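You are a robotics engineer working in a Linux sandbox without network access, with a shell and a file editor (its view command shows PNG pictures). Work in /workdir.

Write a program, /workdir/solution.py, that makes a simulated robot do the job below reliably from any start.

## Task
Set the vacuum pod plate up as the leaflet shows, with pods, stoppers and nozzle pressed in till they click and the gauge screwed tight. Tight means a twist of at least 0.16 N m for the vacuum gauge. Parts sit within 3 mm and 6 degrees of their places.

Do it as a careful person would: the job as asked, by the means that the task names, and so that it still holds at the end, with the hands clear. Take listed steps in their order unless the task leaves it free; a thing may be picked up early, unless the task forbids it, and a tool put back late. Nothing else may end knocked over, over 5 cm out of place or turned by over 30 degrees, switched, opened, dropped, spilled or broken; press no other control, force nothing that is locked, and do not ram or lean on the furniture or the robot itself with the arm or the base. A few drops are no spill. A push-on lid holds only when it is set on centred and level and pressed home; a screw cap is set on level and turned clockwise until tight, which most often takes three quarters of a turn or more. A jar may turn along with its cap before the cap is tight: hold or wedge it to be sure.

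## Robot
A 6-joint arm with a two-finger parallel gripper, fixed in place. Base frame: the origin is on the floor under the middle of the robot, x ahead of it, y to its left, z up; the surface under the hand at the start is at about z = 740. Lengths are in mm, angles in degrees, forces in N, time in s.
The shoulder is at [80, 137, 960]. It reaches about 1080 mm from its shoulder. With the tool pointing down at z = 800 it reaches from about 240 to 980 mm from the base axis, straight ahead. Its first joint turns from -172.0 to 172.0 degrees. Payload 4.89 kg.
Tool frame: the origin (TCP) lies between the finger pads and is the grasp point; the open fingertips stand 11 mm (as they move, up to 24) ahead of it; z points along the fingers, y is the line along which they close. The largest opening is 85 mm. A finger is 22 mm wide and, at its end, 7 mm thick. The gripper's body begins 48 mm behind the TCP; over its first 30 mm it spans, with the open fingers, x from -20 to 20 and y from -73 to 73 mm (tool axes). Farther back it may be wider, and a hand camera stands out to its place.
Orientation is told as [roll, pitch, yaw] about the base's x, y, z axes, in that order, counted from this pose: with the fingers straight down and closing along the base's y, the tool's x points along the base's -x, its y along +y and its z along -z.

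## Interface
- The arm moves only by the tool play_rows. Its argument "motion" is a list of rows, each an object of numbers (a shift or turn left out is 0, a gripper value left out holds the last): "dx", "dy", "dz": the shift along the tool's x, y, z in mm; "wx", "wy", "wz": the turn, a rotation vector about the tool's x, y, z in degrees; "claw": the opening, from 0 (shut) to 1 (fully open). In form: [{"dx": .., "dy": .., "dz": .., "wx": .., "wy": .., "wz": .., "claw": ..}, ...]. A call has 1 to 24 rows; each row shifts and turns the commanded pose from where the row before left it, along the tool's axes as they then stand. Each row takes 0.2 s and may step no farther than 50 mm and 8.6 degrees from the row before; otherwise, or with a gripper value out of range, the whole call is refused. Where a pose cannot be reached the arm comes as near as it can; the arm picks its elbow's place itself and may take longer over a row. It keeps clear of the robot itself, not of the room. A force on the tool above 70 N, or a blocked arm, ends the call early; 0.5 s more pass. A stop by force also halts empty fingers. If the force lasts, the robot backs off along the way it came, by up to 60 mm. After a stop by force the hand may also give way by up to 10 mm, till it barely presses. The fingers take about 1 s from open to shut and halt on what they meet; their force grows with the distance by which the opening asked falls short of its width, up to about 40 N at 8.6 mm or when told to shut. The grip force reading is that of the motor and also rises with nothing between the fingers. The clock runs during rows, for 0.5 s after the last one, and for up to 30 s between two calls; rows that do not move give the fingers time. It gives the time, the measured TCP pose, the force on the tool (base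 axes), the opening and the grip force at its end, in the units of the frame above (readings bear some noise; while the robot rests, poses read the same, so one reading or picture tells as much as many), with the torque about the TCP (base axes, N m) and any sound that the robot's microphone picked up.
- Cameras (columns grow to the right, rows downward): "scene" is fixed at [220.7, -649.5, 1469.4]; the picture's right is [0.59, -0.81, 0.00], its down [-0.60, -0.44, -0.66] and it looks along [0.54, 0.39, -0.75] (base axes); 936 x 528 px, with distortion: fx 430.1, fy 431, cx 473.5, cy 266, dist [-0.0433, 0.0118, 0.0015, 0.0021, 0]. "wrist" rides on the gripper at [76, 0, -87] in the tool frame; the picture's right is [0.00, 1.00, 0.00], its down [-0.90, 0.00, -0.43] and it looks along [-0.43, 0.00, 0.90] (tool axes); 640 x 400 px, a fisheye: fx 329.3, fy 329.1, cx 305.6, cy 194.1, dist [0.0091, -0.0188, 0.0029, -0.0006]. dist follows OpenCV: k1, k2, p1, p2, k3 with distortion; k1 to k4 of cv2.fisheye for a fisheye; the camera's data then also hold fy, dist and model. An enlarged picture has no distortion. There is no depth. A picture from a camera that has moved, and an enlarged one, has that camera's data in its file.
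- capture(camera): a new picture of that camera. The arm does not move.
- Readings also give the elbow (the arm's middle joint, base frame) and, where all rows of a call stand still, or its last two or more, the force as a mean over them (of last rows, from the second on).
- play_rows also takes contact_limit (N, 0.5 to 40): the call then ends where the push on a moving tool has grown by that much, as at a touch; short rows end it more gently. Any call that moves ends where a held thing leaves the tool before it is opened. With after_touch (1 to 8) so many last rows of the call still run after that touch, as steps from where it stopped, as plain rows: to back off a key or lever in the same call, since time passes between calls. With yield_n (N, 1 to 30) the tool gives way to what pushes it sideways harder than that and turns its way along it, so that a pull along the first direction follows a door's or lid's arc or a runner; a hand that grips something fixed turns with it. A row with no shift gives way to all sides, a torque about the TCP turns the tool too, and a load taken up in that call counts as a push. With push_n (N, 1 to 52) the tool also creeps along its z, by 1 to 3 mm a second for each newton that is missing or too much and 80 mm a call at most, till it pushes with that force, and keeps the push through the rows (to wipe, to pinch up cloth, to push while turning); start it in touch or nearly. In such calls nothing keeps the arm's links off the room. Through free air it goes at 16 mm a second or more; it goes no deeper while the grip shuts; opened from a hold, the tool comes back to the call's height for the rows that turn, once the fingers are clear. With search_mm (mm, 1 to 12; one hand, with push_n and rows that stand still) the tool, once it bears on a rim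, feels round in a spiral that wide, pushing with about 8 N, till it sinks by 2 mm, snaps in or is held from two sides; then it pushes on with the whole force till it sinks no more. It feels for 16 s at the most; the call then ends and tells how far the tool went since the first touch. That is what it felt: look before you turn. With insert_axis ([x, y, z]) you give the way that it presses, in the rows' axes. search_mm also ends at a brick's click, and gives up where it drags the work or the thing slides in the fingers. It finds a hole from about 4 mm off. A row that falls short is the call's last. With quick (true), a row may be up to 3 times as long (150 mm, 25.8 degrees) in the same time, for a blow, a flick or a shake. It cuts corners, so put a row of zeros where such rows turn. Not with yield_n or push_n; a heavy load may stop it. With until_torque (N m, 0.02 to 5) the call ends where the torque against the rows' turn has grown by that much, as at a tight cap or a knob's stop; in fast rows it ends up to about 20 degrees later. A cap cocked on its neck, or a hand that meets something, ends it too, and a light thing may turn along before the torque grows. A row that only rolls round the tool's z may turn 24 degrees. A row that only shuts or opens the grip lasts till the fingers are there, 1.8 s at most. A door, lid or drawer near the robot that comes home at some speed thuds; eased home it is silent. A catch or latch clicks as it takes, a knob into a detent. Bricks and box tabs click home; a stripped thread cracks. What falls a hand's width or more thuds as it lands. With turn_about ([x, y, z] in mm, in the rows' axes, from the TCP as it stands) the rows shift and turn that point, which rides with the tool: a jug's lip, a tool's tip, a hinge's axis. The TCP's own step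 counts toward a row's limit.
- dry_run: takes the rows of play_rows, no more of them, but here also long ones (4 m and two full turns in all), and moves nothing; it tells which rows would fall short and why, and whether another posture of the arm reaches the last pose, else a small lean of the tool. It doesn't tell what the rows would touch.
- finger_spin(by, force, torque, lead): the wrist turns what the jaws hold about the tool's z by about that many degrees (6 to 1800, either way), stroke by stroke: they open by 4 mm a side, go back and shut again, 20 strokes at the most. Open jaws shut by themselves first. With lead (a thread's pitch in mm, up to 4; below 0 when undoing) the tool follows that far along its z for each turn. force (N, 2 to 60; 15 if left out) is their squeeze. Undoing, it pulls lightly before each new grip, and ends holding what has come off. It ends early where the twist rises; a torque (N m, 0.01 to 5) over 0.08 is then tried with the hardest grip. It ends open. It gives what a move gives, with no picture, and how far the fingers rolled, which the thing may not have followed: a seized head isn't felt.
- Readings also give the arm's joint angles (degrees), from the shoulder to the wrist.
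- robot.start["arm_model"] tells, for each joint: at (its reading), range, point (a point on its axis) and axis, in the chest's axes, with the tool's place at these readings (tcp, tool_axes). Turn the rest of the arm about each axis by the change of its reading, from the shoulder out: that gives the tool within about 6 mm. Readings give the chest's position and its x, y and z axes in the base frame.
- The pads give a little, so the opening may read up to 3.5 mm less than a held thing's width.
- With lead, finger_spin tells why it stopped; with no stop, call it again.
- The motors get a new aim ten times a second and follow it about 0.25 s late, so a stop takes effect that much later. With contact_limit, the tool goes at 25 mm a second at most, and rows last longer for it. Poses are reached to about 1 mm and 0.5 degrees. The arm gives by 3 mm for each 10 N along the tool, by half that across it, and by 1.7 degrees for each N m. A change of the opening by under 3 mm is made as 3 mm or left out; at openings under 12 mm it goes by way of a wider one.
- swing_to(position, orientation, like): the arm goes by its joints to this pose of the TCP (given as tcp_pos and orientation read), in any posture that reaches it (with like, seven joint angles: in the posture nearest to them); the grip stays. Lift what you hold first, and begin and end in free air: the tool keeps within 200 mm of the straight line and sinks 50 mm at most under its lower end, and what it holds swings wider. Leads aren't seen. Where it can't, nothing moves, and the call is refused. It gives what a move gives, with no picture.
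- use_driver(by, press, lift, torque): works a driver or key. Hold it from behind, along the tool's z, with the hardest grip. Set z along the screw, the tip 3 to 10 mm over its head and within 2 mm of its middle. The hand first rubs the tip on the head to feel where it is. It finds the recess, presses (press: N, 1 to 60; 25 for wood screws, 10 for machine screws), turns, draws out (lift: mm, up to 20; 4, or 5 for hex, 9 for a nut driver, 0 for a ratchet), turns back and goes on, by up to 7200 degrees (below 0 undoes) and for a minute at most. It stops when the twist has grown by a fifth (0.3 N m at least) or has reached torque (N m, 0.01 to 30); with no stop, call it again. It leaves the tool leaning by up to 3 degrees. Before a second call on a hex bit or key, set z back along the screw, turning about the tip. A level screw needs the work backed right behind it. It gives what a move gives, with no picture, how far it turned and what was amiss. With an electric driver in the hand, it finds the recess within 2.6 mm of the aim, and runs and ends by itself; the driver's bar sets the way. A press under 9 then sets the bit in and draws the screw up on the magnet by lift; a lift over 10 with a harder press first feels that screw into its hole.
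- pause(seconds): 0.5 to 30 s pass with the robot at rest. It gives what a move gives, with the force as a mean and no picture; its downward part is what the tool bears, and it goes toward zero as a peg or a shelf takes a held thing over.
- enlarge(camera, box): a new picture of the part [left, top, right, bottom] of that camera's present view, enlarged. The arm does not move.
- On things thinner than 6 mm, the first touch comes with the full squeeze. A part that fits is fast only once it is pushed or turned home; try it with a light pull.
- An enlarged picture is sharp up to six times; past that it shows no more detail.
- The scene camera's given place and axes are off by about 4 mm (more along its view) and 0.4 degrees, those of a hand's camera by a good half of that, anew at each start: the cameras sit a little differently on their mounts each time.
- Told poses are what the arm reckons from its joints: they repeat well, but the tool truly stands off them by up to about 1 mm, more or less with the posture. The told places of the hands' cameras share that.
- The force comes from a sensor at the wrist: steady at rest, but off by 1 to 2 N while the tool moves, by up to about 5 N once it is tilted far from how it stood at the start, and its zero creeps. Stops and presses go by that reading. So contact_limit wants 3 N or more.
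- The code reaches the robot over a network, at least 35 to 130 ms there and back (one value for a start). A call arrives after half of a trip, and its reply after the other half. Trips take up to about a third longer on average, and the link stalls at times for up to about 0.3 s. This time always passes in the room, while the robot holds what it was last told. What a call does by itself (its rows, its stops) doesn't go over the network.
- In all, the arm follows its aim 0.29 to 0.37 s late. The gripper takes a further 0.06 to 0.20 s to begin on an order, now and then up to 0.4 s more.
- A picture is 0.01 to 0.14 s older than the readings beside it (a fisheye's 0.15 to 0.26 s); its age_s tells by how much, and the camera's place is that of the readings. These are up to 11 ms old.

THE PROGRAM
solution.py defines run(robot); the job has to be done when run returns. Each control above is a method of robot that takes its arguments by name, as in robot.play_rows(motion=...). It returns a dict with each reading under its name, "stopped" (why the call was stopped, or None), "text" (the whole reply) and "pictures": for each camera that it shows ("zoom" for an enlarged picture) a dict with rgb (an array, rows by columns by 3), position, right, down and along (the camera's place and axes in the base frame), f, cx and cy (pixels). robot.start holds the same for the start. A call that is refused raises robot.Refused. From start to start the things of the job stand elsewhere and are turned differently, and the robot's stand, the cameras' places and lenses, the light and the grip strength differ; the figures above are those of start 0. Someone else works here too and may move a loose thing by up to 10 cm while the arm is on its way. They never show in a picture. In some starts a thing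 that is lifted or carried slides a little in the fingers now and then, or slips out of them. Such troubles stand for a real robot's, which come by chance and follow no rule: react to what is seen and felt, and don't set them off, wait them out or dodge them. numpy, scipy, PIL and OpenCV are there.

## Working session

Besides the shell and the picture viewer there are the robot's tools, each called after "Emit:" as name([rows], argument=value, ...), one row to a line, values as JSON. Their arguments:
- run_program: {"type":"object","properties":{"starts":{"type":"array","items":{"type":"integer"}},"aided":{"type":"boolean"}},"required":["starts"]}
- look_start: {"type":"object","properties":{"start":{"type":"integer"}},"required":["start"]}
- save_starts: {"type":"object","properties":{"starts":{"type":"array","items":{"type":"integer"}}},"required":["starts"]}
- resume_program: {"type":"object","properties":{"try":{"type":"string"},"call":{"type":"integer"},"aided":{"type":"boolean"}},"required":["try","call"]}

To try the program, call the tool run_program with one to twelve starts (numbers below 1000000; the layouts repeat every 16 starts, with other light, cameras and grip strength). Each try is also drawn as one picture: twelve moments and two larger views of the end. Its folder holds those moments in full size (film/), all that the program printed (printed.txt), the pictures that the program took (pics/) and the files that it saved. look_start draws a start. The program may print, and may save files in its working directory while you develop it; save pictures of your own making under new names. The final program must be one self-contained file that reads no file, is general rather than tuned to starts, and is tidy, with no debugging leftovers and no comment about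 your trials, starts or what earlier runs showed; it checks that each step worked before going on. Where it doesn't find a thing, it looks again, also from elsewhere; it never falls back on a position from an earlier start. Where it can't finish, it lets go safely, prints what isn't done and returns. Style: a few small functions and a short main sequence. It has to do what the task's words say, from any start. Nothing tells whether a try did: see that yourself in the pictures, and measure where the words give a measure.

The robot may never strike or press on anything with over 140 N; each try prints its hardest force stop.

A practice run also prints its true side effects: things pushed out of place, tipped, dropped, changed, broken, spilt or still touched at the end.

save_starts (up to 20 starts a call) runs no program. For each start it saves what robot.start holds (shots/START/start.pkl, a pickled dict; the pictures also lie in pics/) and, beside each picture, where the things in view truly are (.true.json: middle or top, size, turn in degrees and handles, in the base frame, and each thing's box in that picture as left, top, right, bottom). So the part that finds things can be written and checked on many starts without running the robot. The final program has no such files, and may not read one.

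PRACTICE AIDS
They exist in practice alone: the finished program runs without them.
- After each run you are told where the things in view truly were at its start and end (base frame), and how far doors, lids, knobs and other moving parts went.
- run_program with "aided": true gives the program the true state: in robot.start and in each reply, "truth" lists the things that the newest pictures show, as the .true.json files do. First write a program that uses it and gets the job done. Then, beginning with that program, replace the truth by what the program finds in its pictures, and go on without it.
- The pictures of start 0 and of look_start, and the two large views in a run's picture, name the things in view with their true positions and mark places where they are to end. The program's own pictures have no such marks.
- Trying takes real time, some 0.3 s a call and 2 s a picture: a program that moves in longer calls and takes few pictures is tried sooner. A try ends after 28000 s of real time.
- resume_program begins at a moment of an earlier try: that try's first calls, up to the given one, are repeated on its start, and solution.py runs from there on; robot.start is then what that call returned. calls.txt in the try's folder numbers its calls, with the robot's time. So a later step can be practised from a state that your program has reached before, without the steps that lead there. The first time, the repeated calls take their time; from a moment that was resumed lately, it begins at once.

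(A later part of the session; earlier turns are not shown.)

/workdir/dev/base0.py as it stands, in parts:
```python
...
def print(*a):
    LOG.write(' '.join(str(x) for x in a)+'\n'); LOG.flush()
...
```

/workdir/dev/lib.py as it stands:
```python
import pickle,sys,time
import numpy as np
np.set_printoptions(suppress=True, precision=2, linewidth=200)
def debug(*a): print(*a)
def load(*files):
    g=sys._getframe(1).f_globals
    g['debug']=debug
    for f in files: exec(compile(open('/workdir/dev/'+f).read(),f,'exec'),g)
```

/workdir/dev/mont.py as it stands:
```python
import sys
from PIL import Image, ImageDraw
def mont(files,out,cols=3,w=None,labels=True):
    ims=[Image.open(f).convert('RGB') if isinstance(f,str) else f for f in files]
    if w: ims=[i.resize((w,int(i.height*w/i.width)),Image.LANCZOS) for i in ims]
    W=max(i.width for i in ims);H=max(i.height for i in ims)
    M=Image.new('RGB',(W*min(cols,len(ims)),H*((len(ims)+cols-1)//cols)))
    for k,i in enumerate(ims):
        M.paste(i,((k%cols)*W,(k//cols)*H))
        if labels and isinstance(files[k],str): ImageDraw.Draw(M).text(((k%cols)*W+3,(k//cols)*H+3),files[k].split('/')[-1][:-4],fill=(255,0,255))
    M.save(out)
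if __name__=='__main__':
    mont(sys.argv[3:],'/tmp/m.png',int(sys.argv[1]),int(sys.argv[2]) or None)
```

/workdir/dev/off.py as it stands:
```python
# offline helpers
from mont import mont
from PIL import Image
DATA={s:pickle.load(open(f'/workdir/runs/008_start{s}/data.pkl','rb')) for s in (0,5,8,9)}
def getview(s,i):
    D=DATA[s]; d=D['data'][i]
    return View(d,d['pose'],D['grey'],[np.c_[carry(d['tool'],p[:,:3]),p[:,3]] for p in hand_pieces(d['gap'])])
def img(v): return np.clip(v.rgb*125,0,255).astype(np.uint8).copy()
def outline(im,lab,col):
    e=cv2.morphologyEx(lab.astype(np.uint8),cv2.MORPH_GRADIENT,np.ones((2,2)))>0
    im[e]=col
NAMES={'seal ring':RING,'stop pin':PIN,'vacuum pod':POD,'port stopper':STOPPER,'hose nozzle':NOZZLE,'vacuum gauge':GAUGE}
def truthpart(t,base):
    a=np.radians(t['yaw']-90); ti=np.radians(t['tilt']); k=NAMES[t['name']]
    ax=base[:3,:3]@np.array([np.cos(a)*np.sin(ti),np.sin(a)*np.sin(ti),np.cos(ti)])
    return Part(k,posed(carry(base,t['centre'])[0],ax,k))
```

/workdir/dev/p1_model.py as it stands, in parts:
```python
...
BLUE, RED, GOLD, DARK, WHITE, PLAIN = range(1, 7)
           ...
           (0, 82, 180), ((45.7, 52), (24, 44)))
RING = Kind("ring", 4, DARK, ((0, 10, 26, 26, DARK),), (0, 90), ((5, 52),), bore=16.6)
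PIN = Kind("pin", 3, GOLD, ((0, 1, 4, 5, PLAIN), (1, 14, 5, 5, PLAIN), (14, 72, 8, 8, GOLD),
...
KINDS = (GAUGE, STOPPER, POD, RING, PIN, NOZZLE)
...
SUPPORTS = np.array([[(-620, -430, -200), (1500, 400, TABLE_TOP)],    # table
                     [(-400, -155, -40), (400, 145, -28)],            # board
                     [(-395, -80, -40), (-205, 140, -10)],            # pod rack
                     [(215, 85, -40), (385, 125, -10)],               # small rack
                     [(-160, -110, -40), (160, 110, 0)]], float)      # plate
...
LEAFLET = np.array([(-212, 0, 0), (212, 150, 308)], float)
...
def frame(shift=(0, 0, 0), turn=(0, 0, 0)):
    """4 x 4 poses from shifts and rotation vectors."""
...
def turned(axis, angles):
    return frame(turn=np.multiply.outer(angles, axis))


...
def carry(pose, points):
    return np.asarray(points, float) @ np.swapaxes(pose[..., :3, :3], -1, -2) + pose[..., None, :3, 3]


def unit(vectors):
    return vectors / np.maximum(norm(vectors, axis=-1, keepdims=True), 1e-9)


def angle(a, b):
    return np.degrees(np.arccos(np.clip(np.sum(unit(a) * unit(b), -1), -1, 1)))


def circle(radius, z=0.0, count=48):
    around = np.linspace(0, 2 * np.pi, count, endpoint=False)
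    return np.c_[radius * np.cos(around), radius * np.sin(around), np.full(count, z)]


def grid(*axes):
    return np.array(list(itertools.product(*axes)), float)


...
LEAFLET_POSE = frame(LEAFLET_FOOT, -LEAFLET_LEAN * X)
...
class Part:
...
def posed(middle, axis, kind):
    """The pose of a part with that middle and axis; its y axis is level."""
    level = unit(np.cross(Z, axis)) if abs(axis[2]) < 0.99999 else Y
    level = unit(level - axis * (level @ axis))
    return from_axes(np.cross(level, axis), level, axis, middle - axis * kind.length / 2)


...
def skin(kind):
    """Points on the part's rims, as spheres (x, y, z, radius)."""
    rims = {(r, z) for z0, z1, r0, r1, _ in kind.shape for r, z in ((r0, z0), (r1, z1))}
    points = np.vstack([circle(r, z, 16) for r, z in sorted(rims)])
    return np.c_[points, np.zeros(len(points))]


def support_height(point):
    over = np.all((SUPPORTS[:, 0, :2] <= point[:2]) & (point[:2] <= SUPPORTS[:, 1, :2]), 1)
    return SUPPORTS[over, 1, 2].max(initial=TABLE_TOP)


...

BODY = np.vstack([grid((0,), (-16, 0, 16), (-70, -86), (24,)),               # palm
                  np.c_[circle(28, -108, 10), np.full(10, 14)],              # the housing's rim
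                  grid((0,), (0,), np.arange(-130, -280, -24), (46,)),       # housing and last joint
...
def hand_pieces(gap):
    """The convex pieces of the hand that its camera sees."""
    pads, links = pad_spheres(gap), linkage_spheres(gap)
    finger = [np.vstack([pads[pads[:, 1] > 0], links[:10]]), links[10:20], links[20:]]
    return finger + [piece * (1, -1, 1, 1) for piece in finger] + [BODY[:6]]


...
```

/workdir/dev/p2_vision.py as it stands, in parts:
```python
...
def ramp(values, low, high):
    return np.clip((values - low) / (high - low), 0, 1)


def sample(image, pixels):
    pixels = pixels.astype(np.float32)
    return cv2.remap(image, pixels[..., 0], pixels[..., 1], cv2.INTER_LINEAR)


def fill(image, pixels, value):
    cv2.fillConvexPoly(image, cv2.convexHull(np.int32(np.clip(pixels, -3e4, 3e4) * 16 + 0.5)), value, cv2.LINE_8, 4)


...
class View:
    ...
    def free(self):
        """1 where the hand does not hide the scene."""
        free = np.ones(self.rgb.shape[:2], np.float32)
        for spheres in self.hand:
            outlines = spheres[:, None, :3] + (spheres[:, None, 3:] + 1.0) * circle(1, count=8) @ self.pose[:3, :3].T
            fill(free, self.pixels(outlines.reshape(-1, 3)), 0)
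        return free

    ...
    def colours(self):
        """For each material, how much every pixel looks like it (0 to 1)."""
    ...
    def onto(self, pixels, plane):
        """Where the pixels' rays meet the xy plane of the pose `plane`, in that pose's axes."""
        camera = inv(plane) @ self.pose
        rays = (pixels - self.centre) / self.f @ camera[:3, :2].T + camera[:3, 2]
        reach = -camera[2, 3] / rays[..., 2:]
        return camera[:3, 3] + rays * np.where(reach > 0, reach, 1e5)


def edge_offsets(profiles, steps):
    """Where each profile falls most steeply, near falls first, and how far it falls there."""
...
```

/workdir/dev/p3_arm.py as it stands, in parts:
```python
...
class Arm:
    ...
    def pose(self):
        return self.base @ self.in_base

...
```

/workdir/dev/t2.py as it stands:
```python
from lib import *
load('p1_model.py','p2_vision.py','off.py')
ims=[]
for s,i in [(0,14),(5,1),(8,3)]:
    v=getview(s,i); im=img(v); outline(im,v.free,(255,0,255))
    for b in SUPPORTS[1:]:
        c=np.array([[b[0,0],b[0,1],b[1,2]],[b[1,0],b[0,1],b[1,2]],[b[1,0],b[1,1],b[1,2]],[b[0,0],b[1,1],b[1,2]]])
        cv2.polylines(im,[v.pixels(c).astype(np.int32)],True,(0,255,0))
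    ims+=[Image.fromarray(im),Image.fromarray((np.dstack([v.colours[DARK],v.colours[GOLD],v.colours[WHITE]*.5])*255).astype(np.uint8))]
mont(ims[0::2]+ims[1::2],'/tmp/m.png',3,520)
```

View /tmp/m.png

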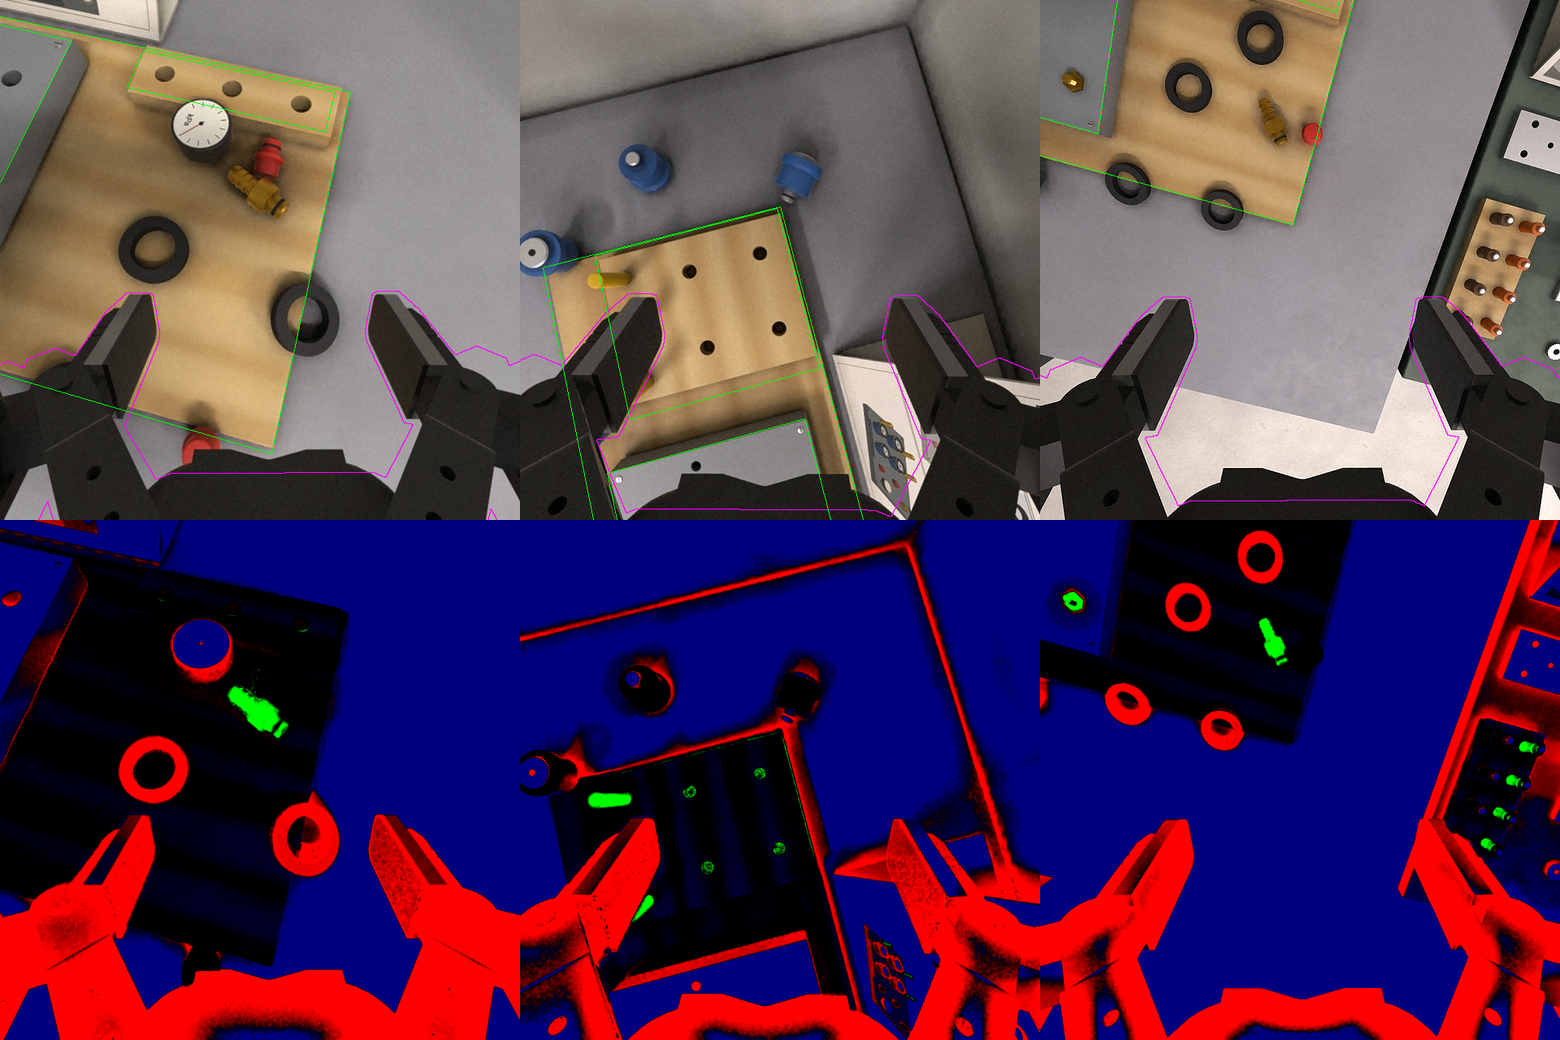

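```bash
cd /workdir/dev; python3 - <<'EOF'
s=open('p1_model.py').read()
s=s.replace("for piece in finger] + [BODY[:6]]","for piece in finger] + [grid((22, 38), (-25, 25), (-70,), (3,)), PALM]")
s=s.replace("[grid((22, 38), (-25, 25), (-70,), (3,)), PALM]","[PALM]")
s=s.replace('''BODY = np.vstack([grid((0,), (-16, 0, 16), (-70, -86), (24,)),               # palm
''','''PALM = np.vstack([grid((-17, 17), (-16, 0, 16), (-52,), (5,)), grid((0,), (-16, 0, 16), (-70, -86), (24,))])
BODY = np.vstack([PALM,
''')
open('p1_model.py','w').write(s)
EOF
cat > p2b_parts.py <<'EOF'


# ---------------------------------------------------------------- finding parts in pictures

def paint(part, eye, pixels, shape):
    """The part's materials as seen from `eye`; `pixels` projects points into the picture."""
    def hull(image, value, *rims):
        fill(image, pixels(carry(part.pose, np.vstack([circle(*rim) for rim in rims]))), value)
        return image

    labels, level = np.zeros(shape, np.uint8), carry(inv(part.pose), eye)[0, 2]
    for z0, z1, r0, r1, material in sorted(part.kind.shape, key=lambda s: min(level - s[0], s[1] - level)):
        hull(labels, material, (r0, z0), (r1, z1))
    if part.kind.bore:
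        near, far = (hull(np.zeros_like(labels), 1, (part.kind.bore, z)) for z in (0, part.kind.length))
        labels[near & far > 0] = 0
    return labels


class Patch:
    """The piece of a view round a point, at about a pixel for each millimetre."""
    SIZE, MARGIN = 132, 18

    def __init__(self, view, point, kind):
        self.view, self.zoom = view, 1 / view.scale(point)
        self.shift = self.SIZE / 2 - view.pixels(point) * self.zoom
        self.free = self.cut(view.free)
        materials = {piece[4] for piece in kind.shape} - {PLAIN}
        self.colours = {material: self.cut(view.colours[material]) * self.free for material in materials}

    def cut(self, image):
        return cv2.warpAffine(image, np.c_[np.eye(2) * self.zoom, self.shift], (self.SIZE, self.SIZE))

    def likeness(self, part, slack=MARGIN):
        """How well the part explains the colours, and the shift across the view at which it does so best."""
        def mean(image, region):
            region = region.astype(np.float32)
            seen, total = (cv2.matchTemplate(np.pad(m, slack), region, cv2.TM_CCORR) for m in (self.free, image))
            return total / np.maximum(seen, 0.6 * region.sum() + 1e-3)

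        labels = paint(part, self.view.eye, lambda points: self.view.pixels(points) * self.zoom + self.shift, self.free.shape)
        shown = [m for m in self.colours if np.sum(labels == m) > 0.06 * np.count_nonzero(labels)]
        inside = [mean(self.colours[m], labels == m) for m in shown or [part.kind.colour]]
        round_it = cv2.dilate(np.uint8(labels == part.kind.colour), np.ones((7, 7))) > (labels == part.kind.colour)
        scores = np.min(inside, 0) * (1 - mean(self.colours[part.kind.colour], round_it))
        row, column = np.unravel_index(scores.argmax(), scores.shape)
        return scores.max(), self.view.pose[:3, :2] @ (column - slack, row - slack)


def outline(part, view):
    """Points on the part's visible colour edges, the edges' normals, and the materials either side."""
    kind, eye = part.kind, carry(inv(part.pose), view.eye)[0]
    rims = {(r, z) for z0, z1, r0, r1, _ in kind.shape for r, z in ((r0, z0), (r1, z1), (kind.bore, z0), (kind.bore, z1)) if r}
    points = [circle(r, z, int(4 * r)) for r, z in rims]
    tangents = [np.cross(Z, rim) for rim in points]
    for (z0, z1, r0, r1, _), side in itertools.product(kind.shape, (-1, 1)):
        around = np.arctan2(eye[1], eye[0]) + side * np.arccos(np.clip(
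            (r0 + (r1 - r0) * (eye[2] - z0) / (z1 - z0)) / norm(eye[:2]), -1, 1))
        ends = np.array([(r * np.cos(around), r * np.sin(around), z) for r, z in ((r0, z0), (r1, z1))])
        points.append(np.linspace(*ends, int((z1 - z0) / 1.5) + 2)[1:-1])
        tangents.append(np.tile(ends[1] - ends[0], (len(points[-1]), 1)))
    points, tangents = np.vstack(points), np.vstack(tangents)
    pixels = view.pixels(carry(part.pose, points))
    normals = unit(view.pixels(carry(part.pose, points + 0.1 * unit(tangents))) - pixels) @ [[0, 1], [-1, 0]]
    zoom = 6 / view.scale(part.middle)
    shift = 300 - view.pixels(part.middle) * zoom
    labels = paint(part, view.eye, lambda p: view.pixels(p) * zoom + shift, (600, 600)) % PLAIN
    sides = np.array([labels[tuple(np.clip(np.int32(pixels * zoom + shift + k * normals + 0.5), 0, 599).T[::-1])] for k in (-1.6, 1.6)])
    keep = (sides[0] != sides[1])
    shown = keep & (sample(view.free, pixels[None])[0] > 0.99)
    return points[shown], normals[shown], sides[:, shown], shown.sum() / max(keep.sum(), 1)


def find_edges(part, view, reach):
    """Outline points, normals, where the picture has each edge, and how distinct it is there."""
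    points, normals, sides, _ = outline(part, view)
    if len(points) < 10:
        return points, normals, normals, np.zeros(len(points))
    pixels = view.pixels(carry(part.pose, points))
    steps = np.linspace(-1, 1, 25) * max(reach * view.scale(part.middle), 4)
    across = pixels[:, None] + normals[:, None] * steps[:, None]
    profiles = np.zeros(across.shape[:2], np.float32)
    for material in set(sides.ravel()) - {0}:
        profiles += np.subtract(*np.float32(sides == material))[:, None] * sample(view.colours[material], across)
    offsets, falls = edge_offsets(profiles, steps)
    hidden = sample(view.free, across).min(1) < 0.5
    return points, normals, pixels + normals * offsets[:, None], ramp(falls, 0.03, 0.25) * ~hidden


def fit(part, views, reaches=(5, 3, 2, 1.5, 1.2), spread=(8, 15)):
    """The part, moved so that its outline lies on the edges in the views.

    `spread` is how far (mm, degrees) it may be expected to be from where it is given.
    """
    start, change = part, np.zeros(6)
    about = frame(start.middle)
    moved = lambda v: about @ frame(v[..., :3], v[..., 3:]) @ inv(about) @ start.pose
    prior = np.diag(1 / np.repeat(spread, 3))
    for reach in reaches:
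        edges = [(view, *find_edges(part, view, reach)) for view in views]
        for _ in range(3):
            poses = moved(change + np.vstack([np.zeros(6), 0.01 * np.eye(6)]))
            misses = np.hstack([np.sum((view.pixels(carry(poses, points)) - seen) * normals, 2) / view.scale(part.middle)
                                for view, points, normals, seen, _ in edges])
            trust = np.hstack([edge[4] for edge in edges]) / (1 + (misses[0] / (0.25 * reach)) ** 2)
            slopes = (misses[1:] - misses[0]).T / 0.01
            change -= np.linalg.lstsq(np.vstack([slopes * trust[:, None] ** 0.5, prior]),
                                      np.r_[misses[0] * trust ** 0.5, prior @ change], rcond=None)[0]
        part = Part(part.kind, moved(change))
    return Part(part.kind, part.pose, min(agreement(part, view) for view in views), tuple(views))


def agreement(part, view):
    """The share of the part's outline that lies on edges in the view, lowered where colours are amiss."""
    points, normals, seen, distinct = find_edges(part, view, 1.5)
    if len(points) < 10:
        return 0.0
    misses = norm(view.pixels(carry(part.pose, points)) - seen, axis=1)
    on_edge = np.mean(distinct * ramp(misses / max(0.5 * view.scale(part.middle), 1), 2, 1))
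    return float(np.sqrt(on_edge * max(Patch(view, part.middle, part.kind).likeness(part, 1)[0], 0)))


@lru_cache(None)
def attitudes(kind):
    """Axes that the part may have at rest, each with the height of its middle over what it rests on."""
    axes = np.vstack([turned(Z, np.arange(0, 360, 360 / max(round(20 * np.sin(np.radians(tilt))), 1)))[:, :3, :3]
                      @ turned(Y, tilt)[:3, 2] for tilt in kind.tilts])
    return [(axis, -carry(posed(np.zeros(3), axis, kind), skin(kind)[:, :3])[:, 2].min()) for axis in axes]


def resting_place(view, pixel, height):
    """The point on the pixel's ray that lies so high over the bench."""
    for level in sorted(SUPPORTS[:, 1, 2], reverse=True):
        point = view.onto(pixel, frame((level + height) * Z)) + (level + height) * Z
        if support_height(point) >= level:
            break
    return point


def identify(view, pixel, kinds):
    """The part that best explains what the view shows at that pixel, or None."""
    guesses = []
    for kind in kinds:
        patch = Patch(view, resting_place(view, pixel, kind.radius), kind)
        for axis, height in attitudes(kind):
            middle = resting_place(view, pixel, height)
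            score, shift = patch.likeness(Part(kind, posed(middle, axis, kind)))
            guesses.append((score, Part(kind, posed(resting_place(view, view.pixels(middle + shift), height), axis, kind))))
    fits, tried = [], []
    for score, guess in sorted(guesses, key=lambda guess: -guess[0]):
        if score > 0.3 and len(tried) < 4 and all(guess.kind != t.kind or angle(guess.axis, t.axis) > 35 for t in tried):
            tried.append(guess)
            fits.append(fit(guess, [view]))
    return max(fits, key=lambda part: part.match, default=None)


def detect(view):
    """All parts that the view shows on the bench."""
    height, width = view.free.shape
    pixels = np.dstack(np.meshgrid(np.arange(width), np.arange(height)))
    ground = view.onto(pixels, frame())
    searched = view.free * (abs(ground[..., 0]) < 600) * (abs(ground[..., 1] + 30) < 410)
    fill(searched, view.pixels(carry(LEAFLET_POSE, grid(LEAFLET[:, 0], (0,), (60, LEAFLET[1, 2])))), 0)
    scale, found = view.scale(view.onto(np.array([width, height]) / 2, frame())), []
    for colour, size, least in ((BLUE, 12, 0.35), (RED, 7, 0.35), (GOLD, 8, 0.3), (DARK, 14, 0.55)):
        mask = np.uint8(view.colours[colour] * searched > 0.4)
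        cv2.drawContours(mask, cv2.findContours(mask, cv2.RETR_EXTERNAL, cv2.CHAIN_APPROX_SIMPLE)[0], -1, 1, cv2.FILLED)
        left = cv2.GaussianBlur(np.float32(mask), (0, 0), size * scale)
        for _ in range(14):
            if left.max() < least:
                break
            pixel = np.array(cv2.minMaxLoc(left)[3], float)
            cv2.circle(left, np.int32(pixel), int(22 * scale), 0, cv2.FILLED)
            part = identify(view, pixel, [kind for kind in KINDS if kind.colour == colour])
            debug('seed', colour, pixel, part and (part.kind.name, part.middle, round(part.tilt), round(part.match, 2)))
            if part and part.match > SEEN and all(norm(part.middle - other.middle) > 15 for other in found):
                found.append(part)
                fill(left, view.pixels(carry(part.pose, skin(part.kind)[:, :3])), 0)
    return found
SEEN=0.3
EOF
sed -i 's/((0, 10, 26, 26, DARK),), (0, 90)/((0, 10, 26, 26, DARK),), (0, 20, 90)/' p1_model.py
cat > t3.py <<'EOF'
from lib import *
load('p1_model.py','p2_vision.py','p2b_parts.py','off.py')
debug=lambda *a:None
ims=[]
for s in map(int,sys.argv[1:]):
  D=DATA[s]; T=[truthpart(t,D['base']) for t in D['truth'] if t['name'] in NAMES]
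  for i,d in enumerate(D['data']):
    if d['name']!='survey': continue
    v=getview(s,i); t0=time.time(); F=detect(v); im=img(v); print('view',s,i,round(time.time()-t0,1))
    for p in F:
        t=min(T,key=lambda t:norm(t.middle-p.middle)+100*(t.kind!=p.kind))
        print('   %-8s'%p.kind.name,p.middle.round(),'tilt %3.0f match %.2f'%(p.tilt,p.match),'err',(p.middle-t.middle).round(1),'ang %.0f'%angle(p.axis,t.axis))
        outline(im,paint(p,v.eye,v.pixels,v.free.shape),(0,255,0) if p.match>.55 else (255,0,255))
    ims.append(Image.fromarray(im))
mont(ims,'/tmp/m.png',5,400)
EOF
python3 t3.py 0 5
```

```text
Traceback (most recent call last):
  File "/workdir/dev/t3.py", line 9, in <module>
    v=getview(s,i); t0=time.time(); F=detect(v); im=img(v); print('view',s,i,round(time.time()-t0,1))
                                      ~~~~~~^^^
  File "p2b_parts.py", line 174, in detect
    part = identify(view, pixel, [kind for kind in KINDS if kind.colour == colour])
  File "p2b_parts.py", line 153, in identify
    fits.append(fit(guess, [view]))
                ~~~^^^^^^^^^^^^^^^
  File "p2b_parts.py", line 100, in fit
    edges = [(view, *find_edges(part, view, reach)) for view in views]
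                     ~~~~~~~~~~^^^^^^^^^^^^^^^^^^^
  File "p2b_parts.py", line 76, in find_edges
    points, normals, sides, _ = outline(part, view)
                                ~~~~~~~^^^^^^^^^^^^
TypeError: outline() missing 1 required positional argument: 'col'
```

View /tmp/m.png

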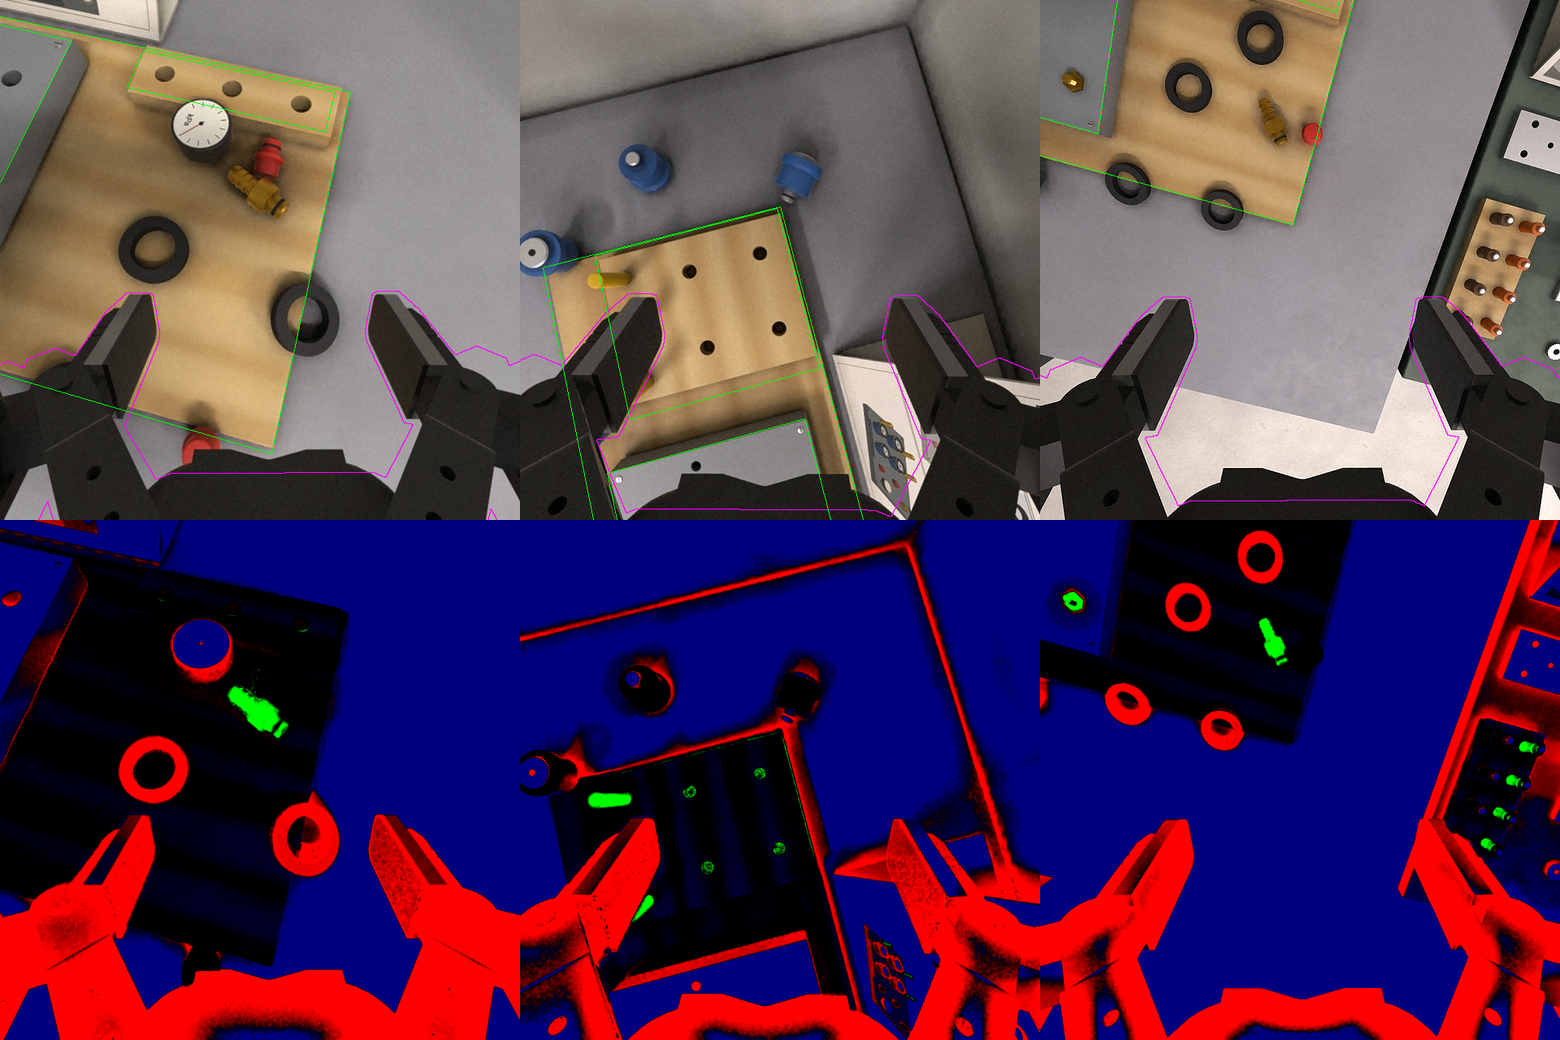

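```bash
cd /workdir/dev; sed -i 's/def outline(im/def draw(im/' off.py; sed -i 's/outline(im/draw(im/' t2.py t3.py; python3 t3.py 0 5
```

```text
view 0 0 7.3
   pod      [-487.   24.  -12.] tilt 178 match 0.86 err [-0.5  0.6 -2.6] ang 2
   pod      [-341. -152.    1.] tilt  13 match 0.70 err [ 2.9 -2.2  0.9] ang 13
   pod      [-311.  176.  -19.] tilt  82 match 0.90 err [ 2.9  2.  -5.4] ang 8
   pod      [-310.  197.   -6.] tilt 171 match 0.49 err [ 3.9 23.3  6.7] ang 107
   pod      [-480.    6.  -13.] tilt  95 match 0.43 err [  6.6 -18.   -4.2] ang 85
   pin      [-246.  -60.   26.] tilt   3 match 0.66 err [-6.2 -3.5 14.6] ang 3
   pin      [-303.  -60.   26.] tilt   1 match 0.62 err [-3.8 -3.2 14.7] ang 1
   nozzle   [-356.  -58.   16.] tilt   8 match 0.48 err [ 2.9 -0.9  4.8] ang 8
   ring     [-234. -441.  -10.] tilt  90 match 0.55 err [ 109.7 -291.2  -10.2] ang 90
   ring     [-216.  172.   -8.] tilt  79 match 0.46 err [97.6 -2.4  5.4] ang 100
   ring     [-177. -443.  -10.] tilt  81 match 0.32 err [-174.8 -255.9    3.6] ang 112
view 0 1 3.1
   pod      [-490.   23.  -12.] tilt 179 match 0.82 err [-2.7 -1.  -3. ] ang 1
   pod      [-313.  173.  -15.] tilt  85 match 0.90 err [ 0.5 -1.4 -1.9] ang 8
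   pod      [-347. -154.   -1.] tilt   2 match 0.61 err [-2.8 -3.7 -1.2] ang 2
   pod      [-471.   36.  -15.] tilt  96 match 0.47 err [16.1 11.9 -5.5] ang 84
   pin      [-363.  -66.   25.] tilt 175 match 0.62 err [-3.6 -8.8 13.9] ang 175
   ring     [-217.  192.   -9.] tilt  86 match 0.35 err [96.6 18.   3.9] ang 85
view 0 2 4.0
   pod      [  -3. -187.  -13.] tilt  79 match 0.88 err [-0.1 -0.4  0.4] ang 6
   stopper  [ 361. -168.  -24.] tilt  98 match 0.76 err [ 7.1 -6.3 -1.6] ang 98
   pin      [-238.  -56.   25.] tilt 179 match 0.91 err [ 1.5  0.9 14.3] ang 179
   ring     [ 126. -154.  -25.] tilt   2 match 0.68 err [-1.  -0.6 -1.5] ang 2
   ring     [280. -42. -25.] tilt  10 match 0.62 err [ 1.  -1.2 -1.4] ang 10
   ring     [ -13. -422.  -12.] tilt  94 match 0.42 err [-140.1 -269.1   11. ] ang 94
view 0 3 4.4
   stopper  [345.  58. -25.] tilt 105 match 0.79 err [ 0.5  4.9 -8.6] ang 150
   stopper  [ 354. -161.  -23.] tilt   2 match 0.87 err [-0.6  0.8 -0.4] ang 2
   nozzle   [343.  29. -29.] tilt  79 match 0.65 err [ -1.    4.6 -12.7] ang 12
   pin      [140. -59.  37.] tilt   6 match 0.37 err [12.5 94.  60.3] ang 6
   gauge    [290.  60. -15.] tilt   2 match 0.70 err [ 0.1  2.1 -2.6] ang 2
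   ring     [278. -39. -25.] tilt  12 match 0.82 err [-0.7  1.7 -2.1] ang 12
   ring     [403. -61. -28.] tilt  34 match 0.73 err [ 0.7  0.9 -3.4] ang 14
   ring     [ 127. -151.  -25.] tilt   3 match 0.69 err [-0.6  2.5 -1.8] ang 3
   ring     [ 259. -157.  -16.] tilt  60 match 0.73 err [3.  2.7 9.5] ang 64
view 0 4 2.3
   stopper  [346.  50. -13.] tilt  12 match 0.63 err [ 0.8 -3.5  2.8] ang 115
   stopper  [ 350. -168.  -26.] tilt  67 match 0.65 err [-4.3 -6.5 -3.9] ang 67
   pin      [349.  20. -25.] tilt 112 match 0.63 err [ 4.6 -4.3 -9.1] ang 23
   ring     [401. -62. -25.] tilt  22 match 0.58 err [-1.2  0.3 -1.1] ang 42
   ring     [108. 186.  -9.] tilt  95 match 0.33 err [-170.2  226.9   13.9] ang 95
view 5 0 6.8
   pod      [-486.   -2.  -11.] tilt 179 match 0.90 err [-1.4  1.5 -2.1] ang 1
   pod      [-426.  170.  -14.] tilt  80 match 0.90 err [-1.9  0.8 -0.6] ang 161
   pod      [-412. -131.   -9.] tilt   9 match 0.73 err [-2.  -1.2  0.4] ang 9
   pod      [-208. -125.   -1.] tilt   4 match 0.59 err [ 1.5  1.4 -0.9] ang 4
   pod      [-475.  -13.  -12.] tilt  75 match 0.48 err [10.4 -9.4 -2.7] ang 105
   pin      [-247.  -56.   26.] tilt   3 match 0.71 err [-7.5 -1.1 15.9] ang 3
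   pin      [-305.  -56.   26.] tilt   1 match 0.58 err [-4.6 -0.5 15.9] ang 1
   pin      [-362.  -55.   26.] tilt   1 match 0.56 err [-1.8 -1.2 15.4] ang 1
   ring     [-244. -446.  -21.] tilt  16 match 0.32 err [ -34.5 -318.7  -21. ] ang 16
   ring     [-307. -433.   -8.] tilt  91 match 0.48 err [ 102.8 -302.6    1.1] ang 91
   ring     [-199.  222.  -11.] tilt 101 match 0.55 err [225.2  52.7   2.4] ang 153
   ring     [-292. -426.  -25.] tilt  44 match 0.44 err [ -82.8 -299.6  -24.2] ang 44
   ring     [-213.  186.  -10.] tilt 102 match 0.57 err [211.7  16.6   3.6] ang 153
view 5 1 4.5
   pod      [-486.   -4.  -13.] tilt 178 match 0.84 err [-0.9 -0.4 -3.2] ang 2
   pod      [-427.  171.  -21.] tilt  82 match 0.92 err [-2.9  1.4 -7.3] ang 162
   pod      [-411. -130.  -10.] tilt   4 match 0.73 err [-0.9  0.4 -1. ] ang 4
   pod      [-467.   10.  -16.] tilt  94 match 0.47 err [18.1 13.8 -6.7] ang 86
   pin      [-358.  -45.   26.] tilt   2 match 0.63 err [ 2.1  8.8 15.4] ang 2
   ring     [-215.  195.  -10.] tilt  95 match 0.37 err [208.9  25.5   3.4] ang 139
   ring     [-155.  361.  -12.] tilt  90 match 0.38 err [269.6 191.7   1.9] ang 158
view 5 2 4.5
   pod      [-210. -127.   -0.] tilt   1 match 0.71 err [-1.  -0.5  0. ] ang 1
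   stopper  [268.  -6. -17.] tilt  69 match 0.77 err [ 4.1  4.3 -3.3] ang 69
   stopper  [ 127. -170.  -33.] tilt  88 match 0.68 err [ 1.5  1.2 -7.2] ang 40
   pin      [123. -64.  36.] tilt 172 match 0.46 err [-95.9  48.1  52.1] ang 86
   pin      [ 201. -111.    9.] tilt 177 match 0.57 err [-18.2   1.3  25.5] ang 87
   ring     [324. -30. -25.] tilt   3 match 0.59 err [-0.7  2.4 -2.1] ang 3
   ring     [ -62. -411.   -5.] tilt 126 match 0.56 err [-187.5 -239.7   20.6] ang 146
   ring     [-124. -440.  -10.] tilt  89 match 0.40 err [  85.4 -313.   -10.1] ang 89
view 5 3 3.9
   stopper  [263.  -9. -14.] tilt   1 match 0.91 err [-1.1  0.6 -0.6] ang 1
   stopper  [ 122. -171.  -31.] tilt  76 match 0.69 err [-2.8 -0.1 -5.2] ang 28
   nozzle   [ 215. -111.  -25.] tilt  89 match 0.75 err [-3.6  0.8 -8.5] ang 90
   pin      [132. -59.  38.] tilt 171 match 0.49 err [-86.3  53.1  54.4] ang 97
   ring     [398.  50. -24.] tilt   4 match 0.73 err [-0.6  1.6 -0.6] ang 4
   ring     [324. -31. -24.] tilt  17 match 0.83 err [-1.3  1.2 -0.9] ang 17
   ring     [ 324. -116.  -24.] tilt  12 match 0.87 err [-0.8  1.1 -0.8] ang 12
   ring     [406. -78. -26.] tilt  26 match 0.68 err [-0.4  1.7 -0.9] ang 43
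   ring     [594. 121. -15.] tilt 116 match 0.78 err [195.   72.7   8.3] ang 116
view 5 4 1.5
   stopper  [259. -11. -18.] tilt  54 match 0.85 err [-4.3 -1.1 -4.3] ang 54
   nozzle   [ 232. -102.   -1.] tilt 165 match 0.58 err [13.6  9.9 15.6] ang 97
   ring     [407. -77. -26.] tilt  16 match 0.59 err [ 1.2  2.4 -0.3] ang 9
   ring     [399.  50. -25.] tilt  11 match 0.78 err [ 0.3  2.2 -1.1] ang 11
```

View /tmp/m.png

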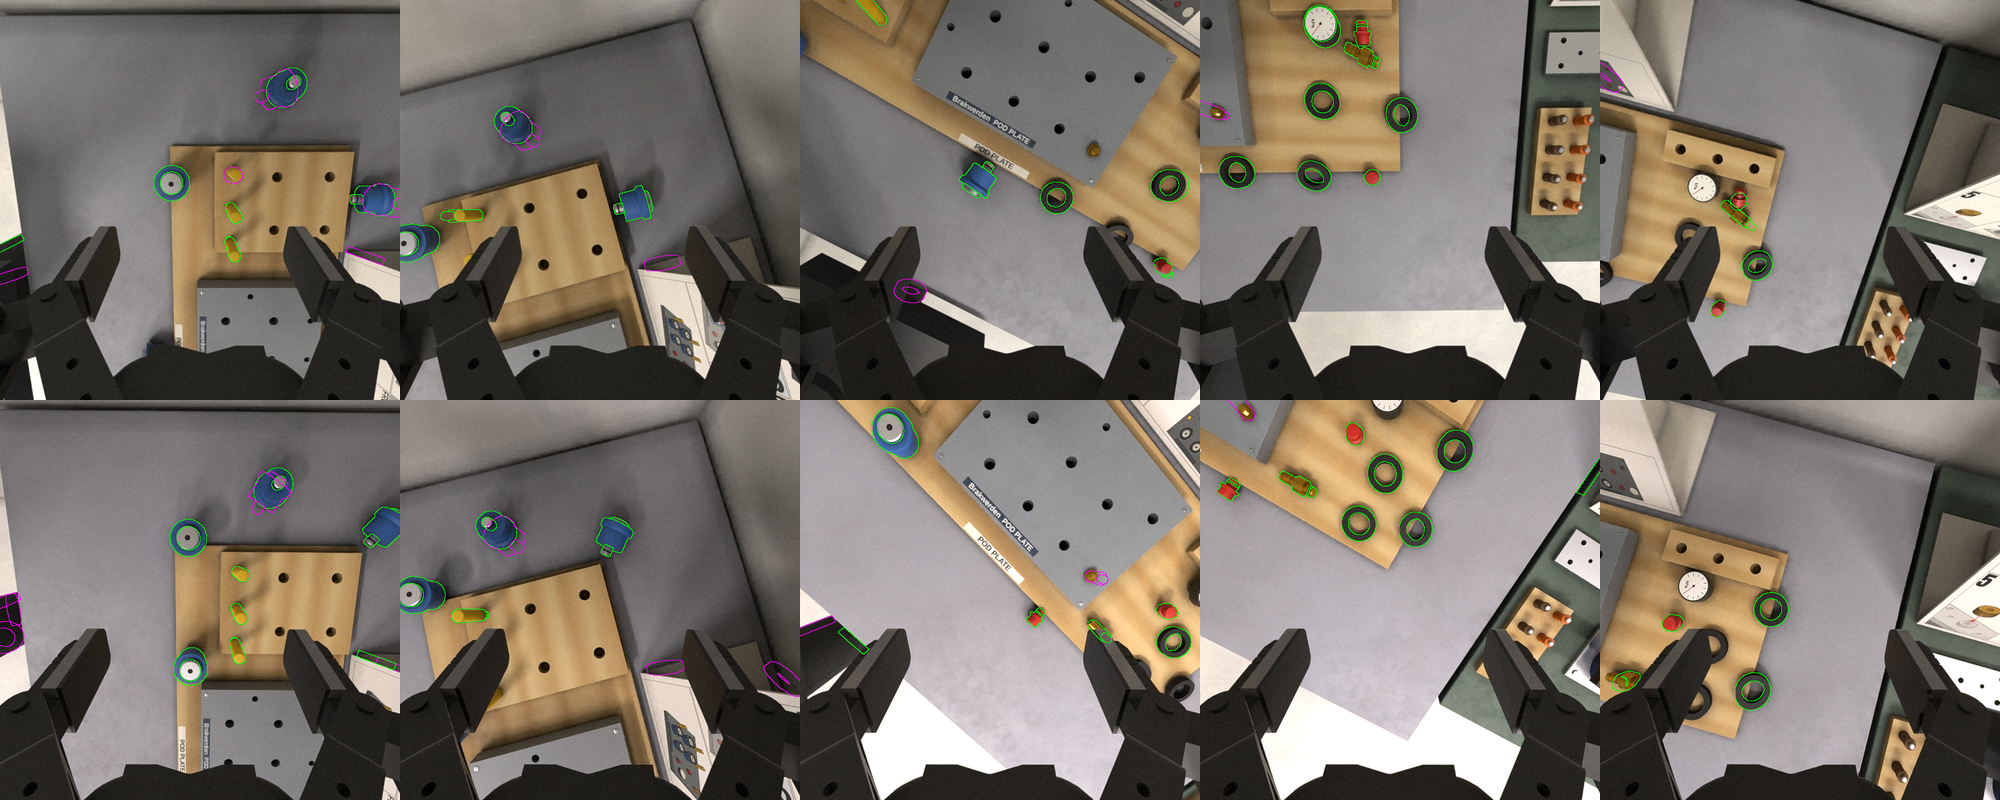

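```bash
cd /workdir/dev; cat > t4.py <<'EOF'
from lib import *
load('p1_model.py','p2_vision.py','p2b_parts.py','off.py')
debug=lambda *a:None
ims=[]; R={}
want=sys.argv[1]
for s in (0,5,8,9):
  D=DATA[s]
  for i,d in enumerate(D['data']):
    if d['name']!='near' or NAMES[d['t']['name']].name!=want: continue
    t=truthpart(d['t'],D['base']); k=t.kind
    vs=[getview(s,i),getview(s,i+1)]
    t0=time.time()
    c=[identify(v,v.pixels(t.middle),[k]) for v in vs+[getview(s,i-1)]]
    js=[fit(Part(k,posed(t.middle,p.axis,k)),vs) for p in c if p]
    if not js: print(s,i,'none'); continue
    p=max(js,key=lambda p:p.match); R[s,i]=p.pose
    bias=[]
    for v in vs:
        pts,n,seen,dist=find_edges(p,v,1.2); px=v.pixels(carry(p.pose,pts)); m=np.sum((seen-px)*n,1)/v.scale(p.middle)
        out=np.sign(np.sum((px-v.pixels(p.middle))*n,1)); bias.append(np.median(m*out))
        im=img(v)
        for a,b,dd in zip(px,seen,dist):
            cv2.circle(im,np.int32(a*16),16,(0,255,0) if dd>.5 and norm(a-b)/v.scale(p.middle)<.4 else (255,0,255),-1,cv2.LINE_AA,4)
        c0=np.int32(np.clip(v.pixels(p.middle),230,410)); ims.append(Image.fromarray(im[c0[1]-230:c0[1]+230,c0[0]-230:c0[0]+230]))
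    print(s,i,'truth tilt',d['t']['tilt'],'fit %.1f'%p.tilt,'match %.2f'%p.match,'err',(p.middle-t.middle).round(1),'bias',np.round(bias,2),'| singles',[q and ('%.2f'%q.match,int(angle(q.axis,p.axis)),round(norm(q.middle-p.middle),1).item()) for q in c],round(time.time()-t0,1))
pickle.dump(R,open(f'/tmp/fits_{want}.pkl','wb'))
mont(ims[:12],'/tmp/m.png',4,None)
EOF
python3 t4.py pod
```

```text
0 27 truth tilt 82 fit 82.7 match 0.86 err [ 0.2  0.8 -1.6] bias [-0.08 -0.08] | singles [('0.93', 0, 0.3), ('0.87', 1, 0.8), ('0.87', 0, 1.2)] 0.9
0 30 truth tilt 82 fit 81.6 match 0.69 err [ 0.4  0.6 -1.2] bias [-0.3  -0.38] | singles [('0.90', 0, 1.9), ('0.69', 4, 5.6), ('0.87', 0, 3.8)] 0.9
0 33 truth tilt 180 fit 179.7 match 0.85 err [-0.2 -0.1 -0.3] bias [-0.15 -0.11] | singles [('0.85', 0, 1.8), ('0.92', 0, 1.2), ('0.84', 0, 3.0)] 0.9
5 24 truth tilt 82 fit 81.2 match 0.76 err [-0.2  0.6 -1.1] bias [-0.52 -0.21] | singles [('0.90', 3, 6.2), ('0.91', 0, 1.9), ('0.91', 2, 6.5)] 0.8
5 27 truth tilt 180 fit 180.0 match 0.86 err [0.  0.8 0.3] bias [-0.17 -0.12] | singles [('0.88', 0, 2.5), ('0.87', 0, 1.3), ('0.86', 1, 4.0)] 0.8
8 27 truth tilt 82 fit 81.6 match 0.79 err [-0.2 -0.2 -0.7] bias [-0.26 -0.21] | singles [('0.89', 0, 2.5), ('0.80', 0, 1.1), ('0.90', 0, 3.2)] 0.8
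9 24 truth tilt 180 fit 179.9 match 0.83 err [-1.1  1.2  0.6] bias [-0.24 -0.16] | singles [('0.85', 0, 2.7), ('0.92', 0, 1.8), ('0.82', 1, 2.9)] 0.9
```

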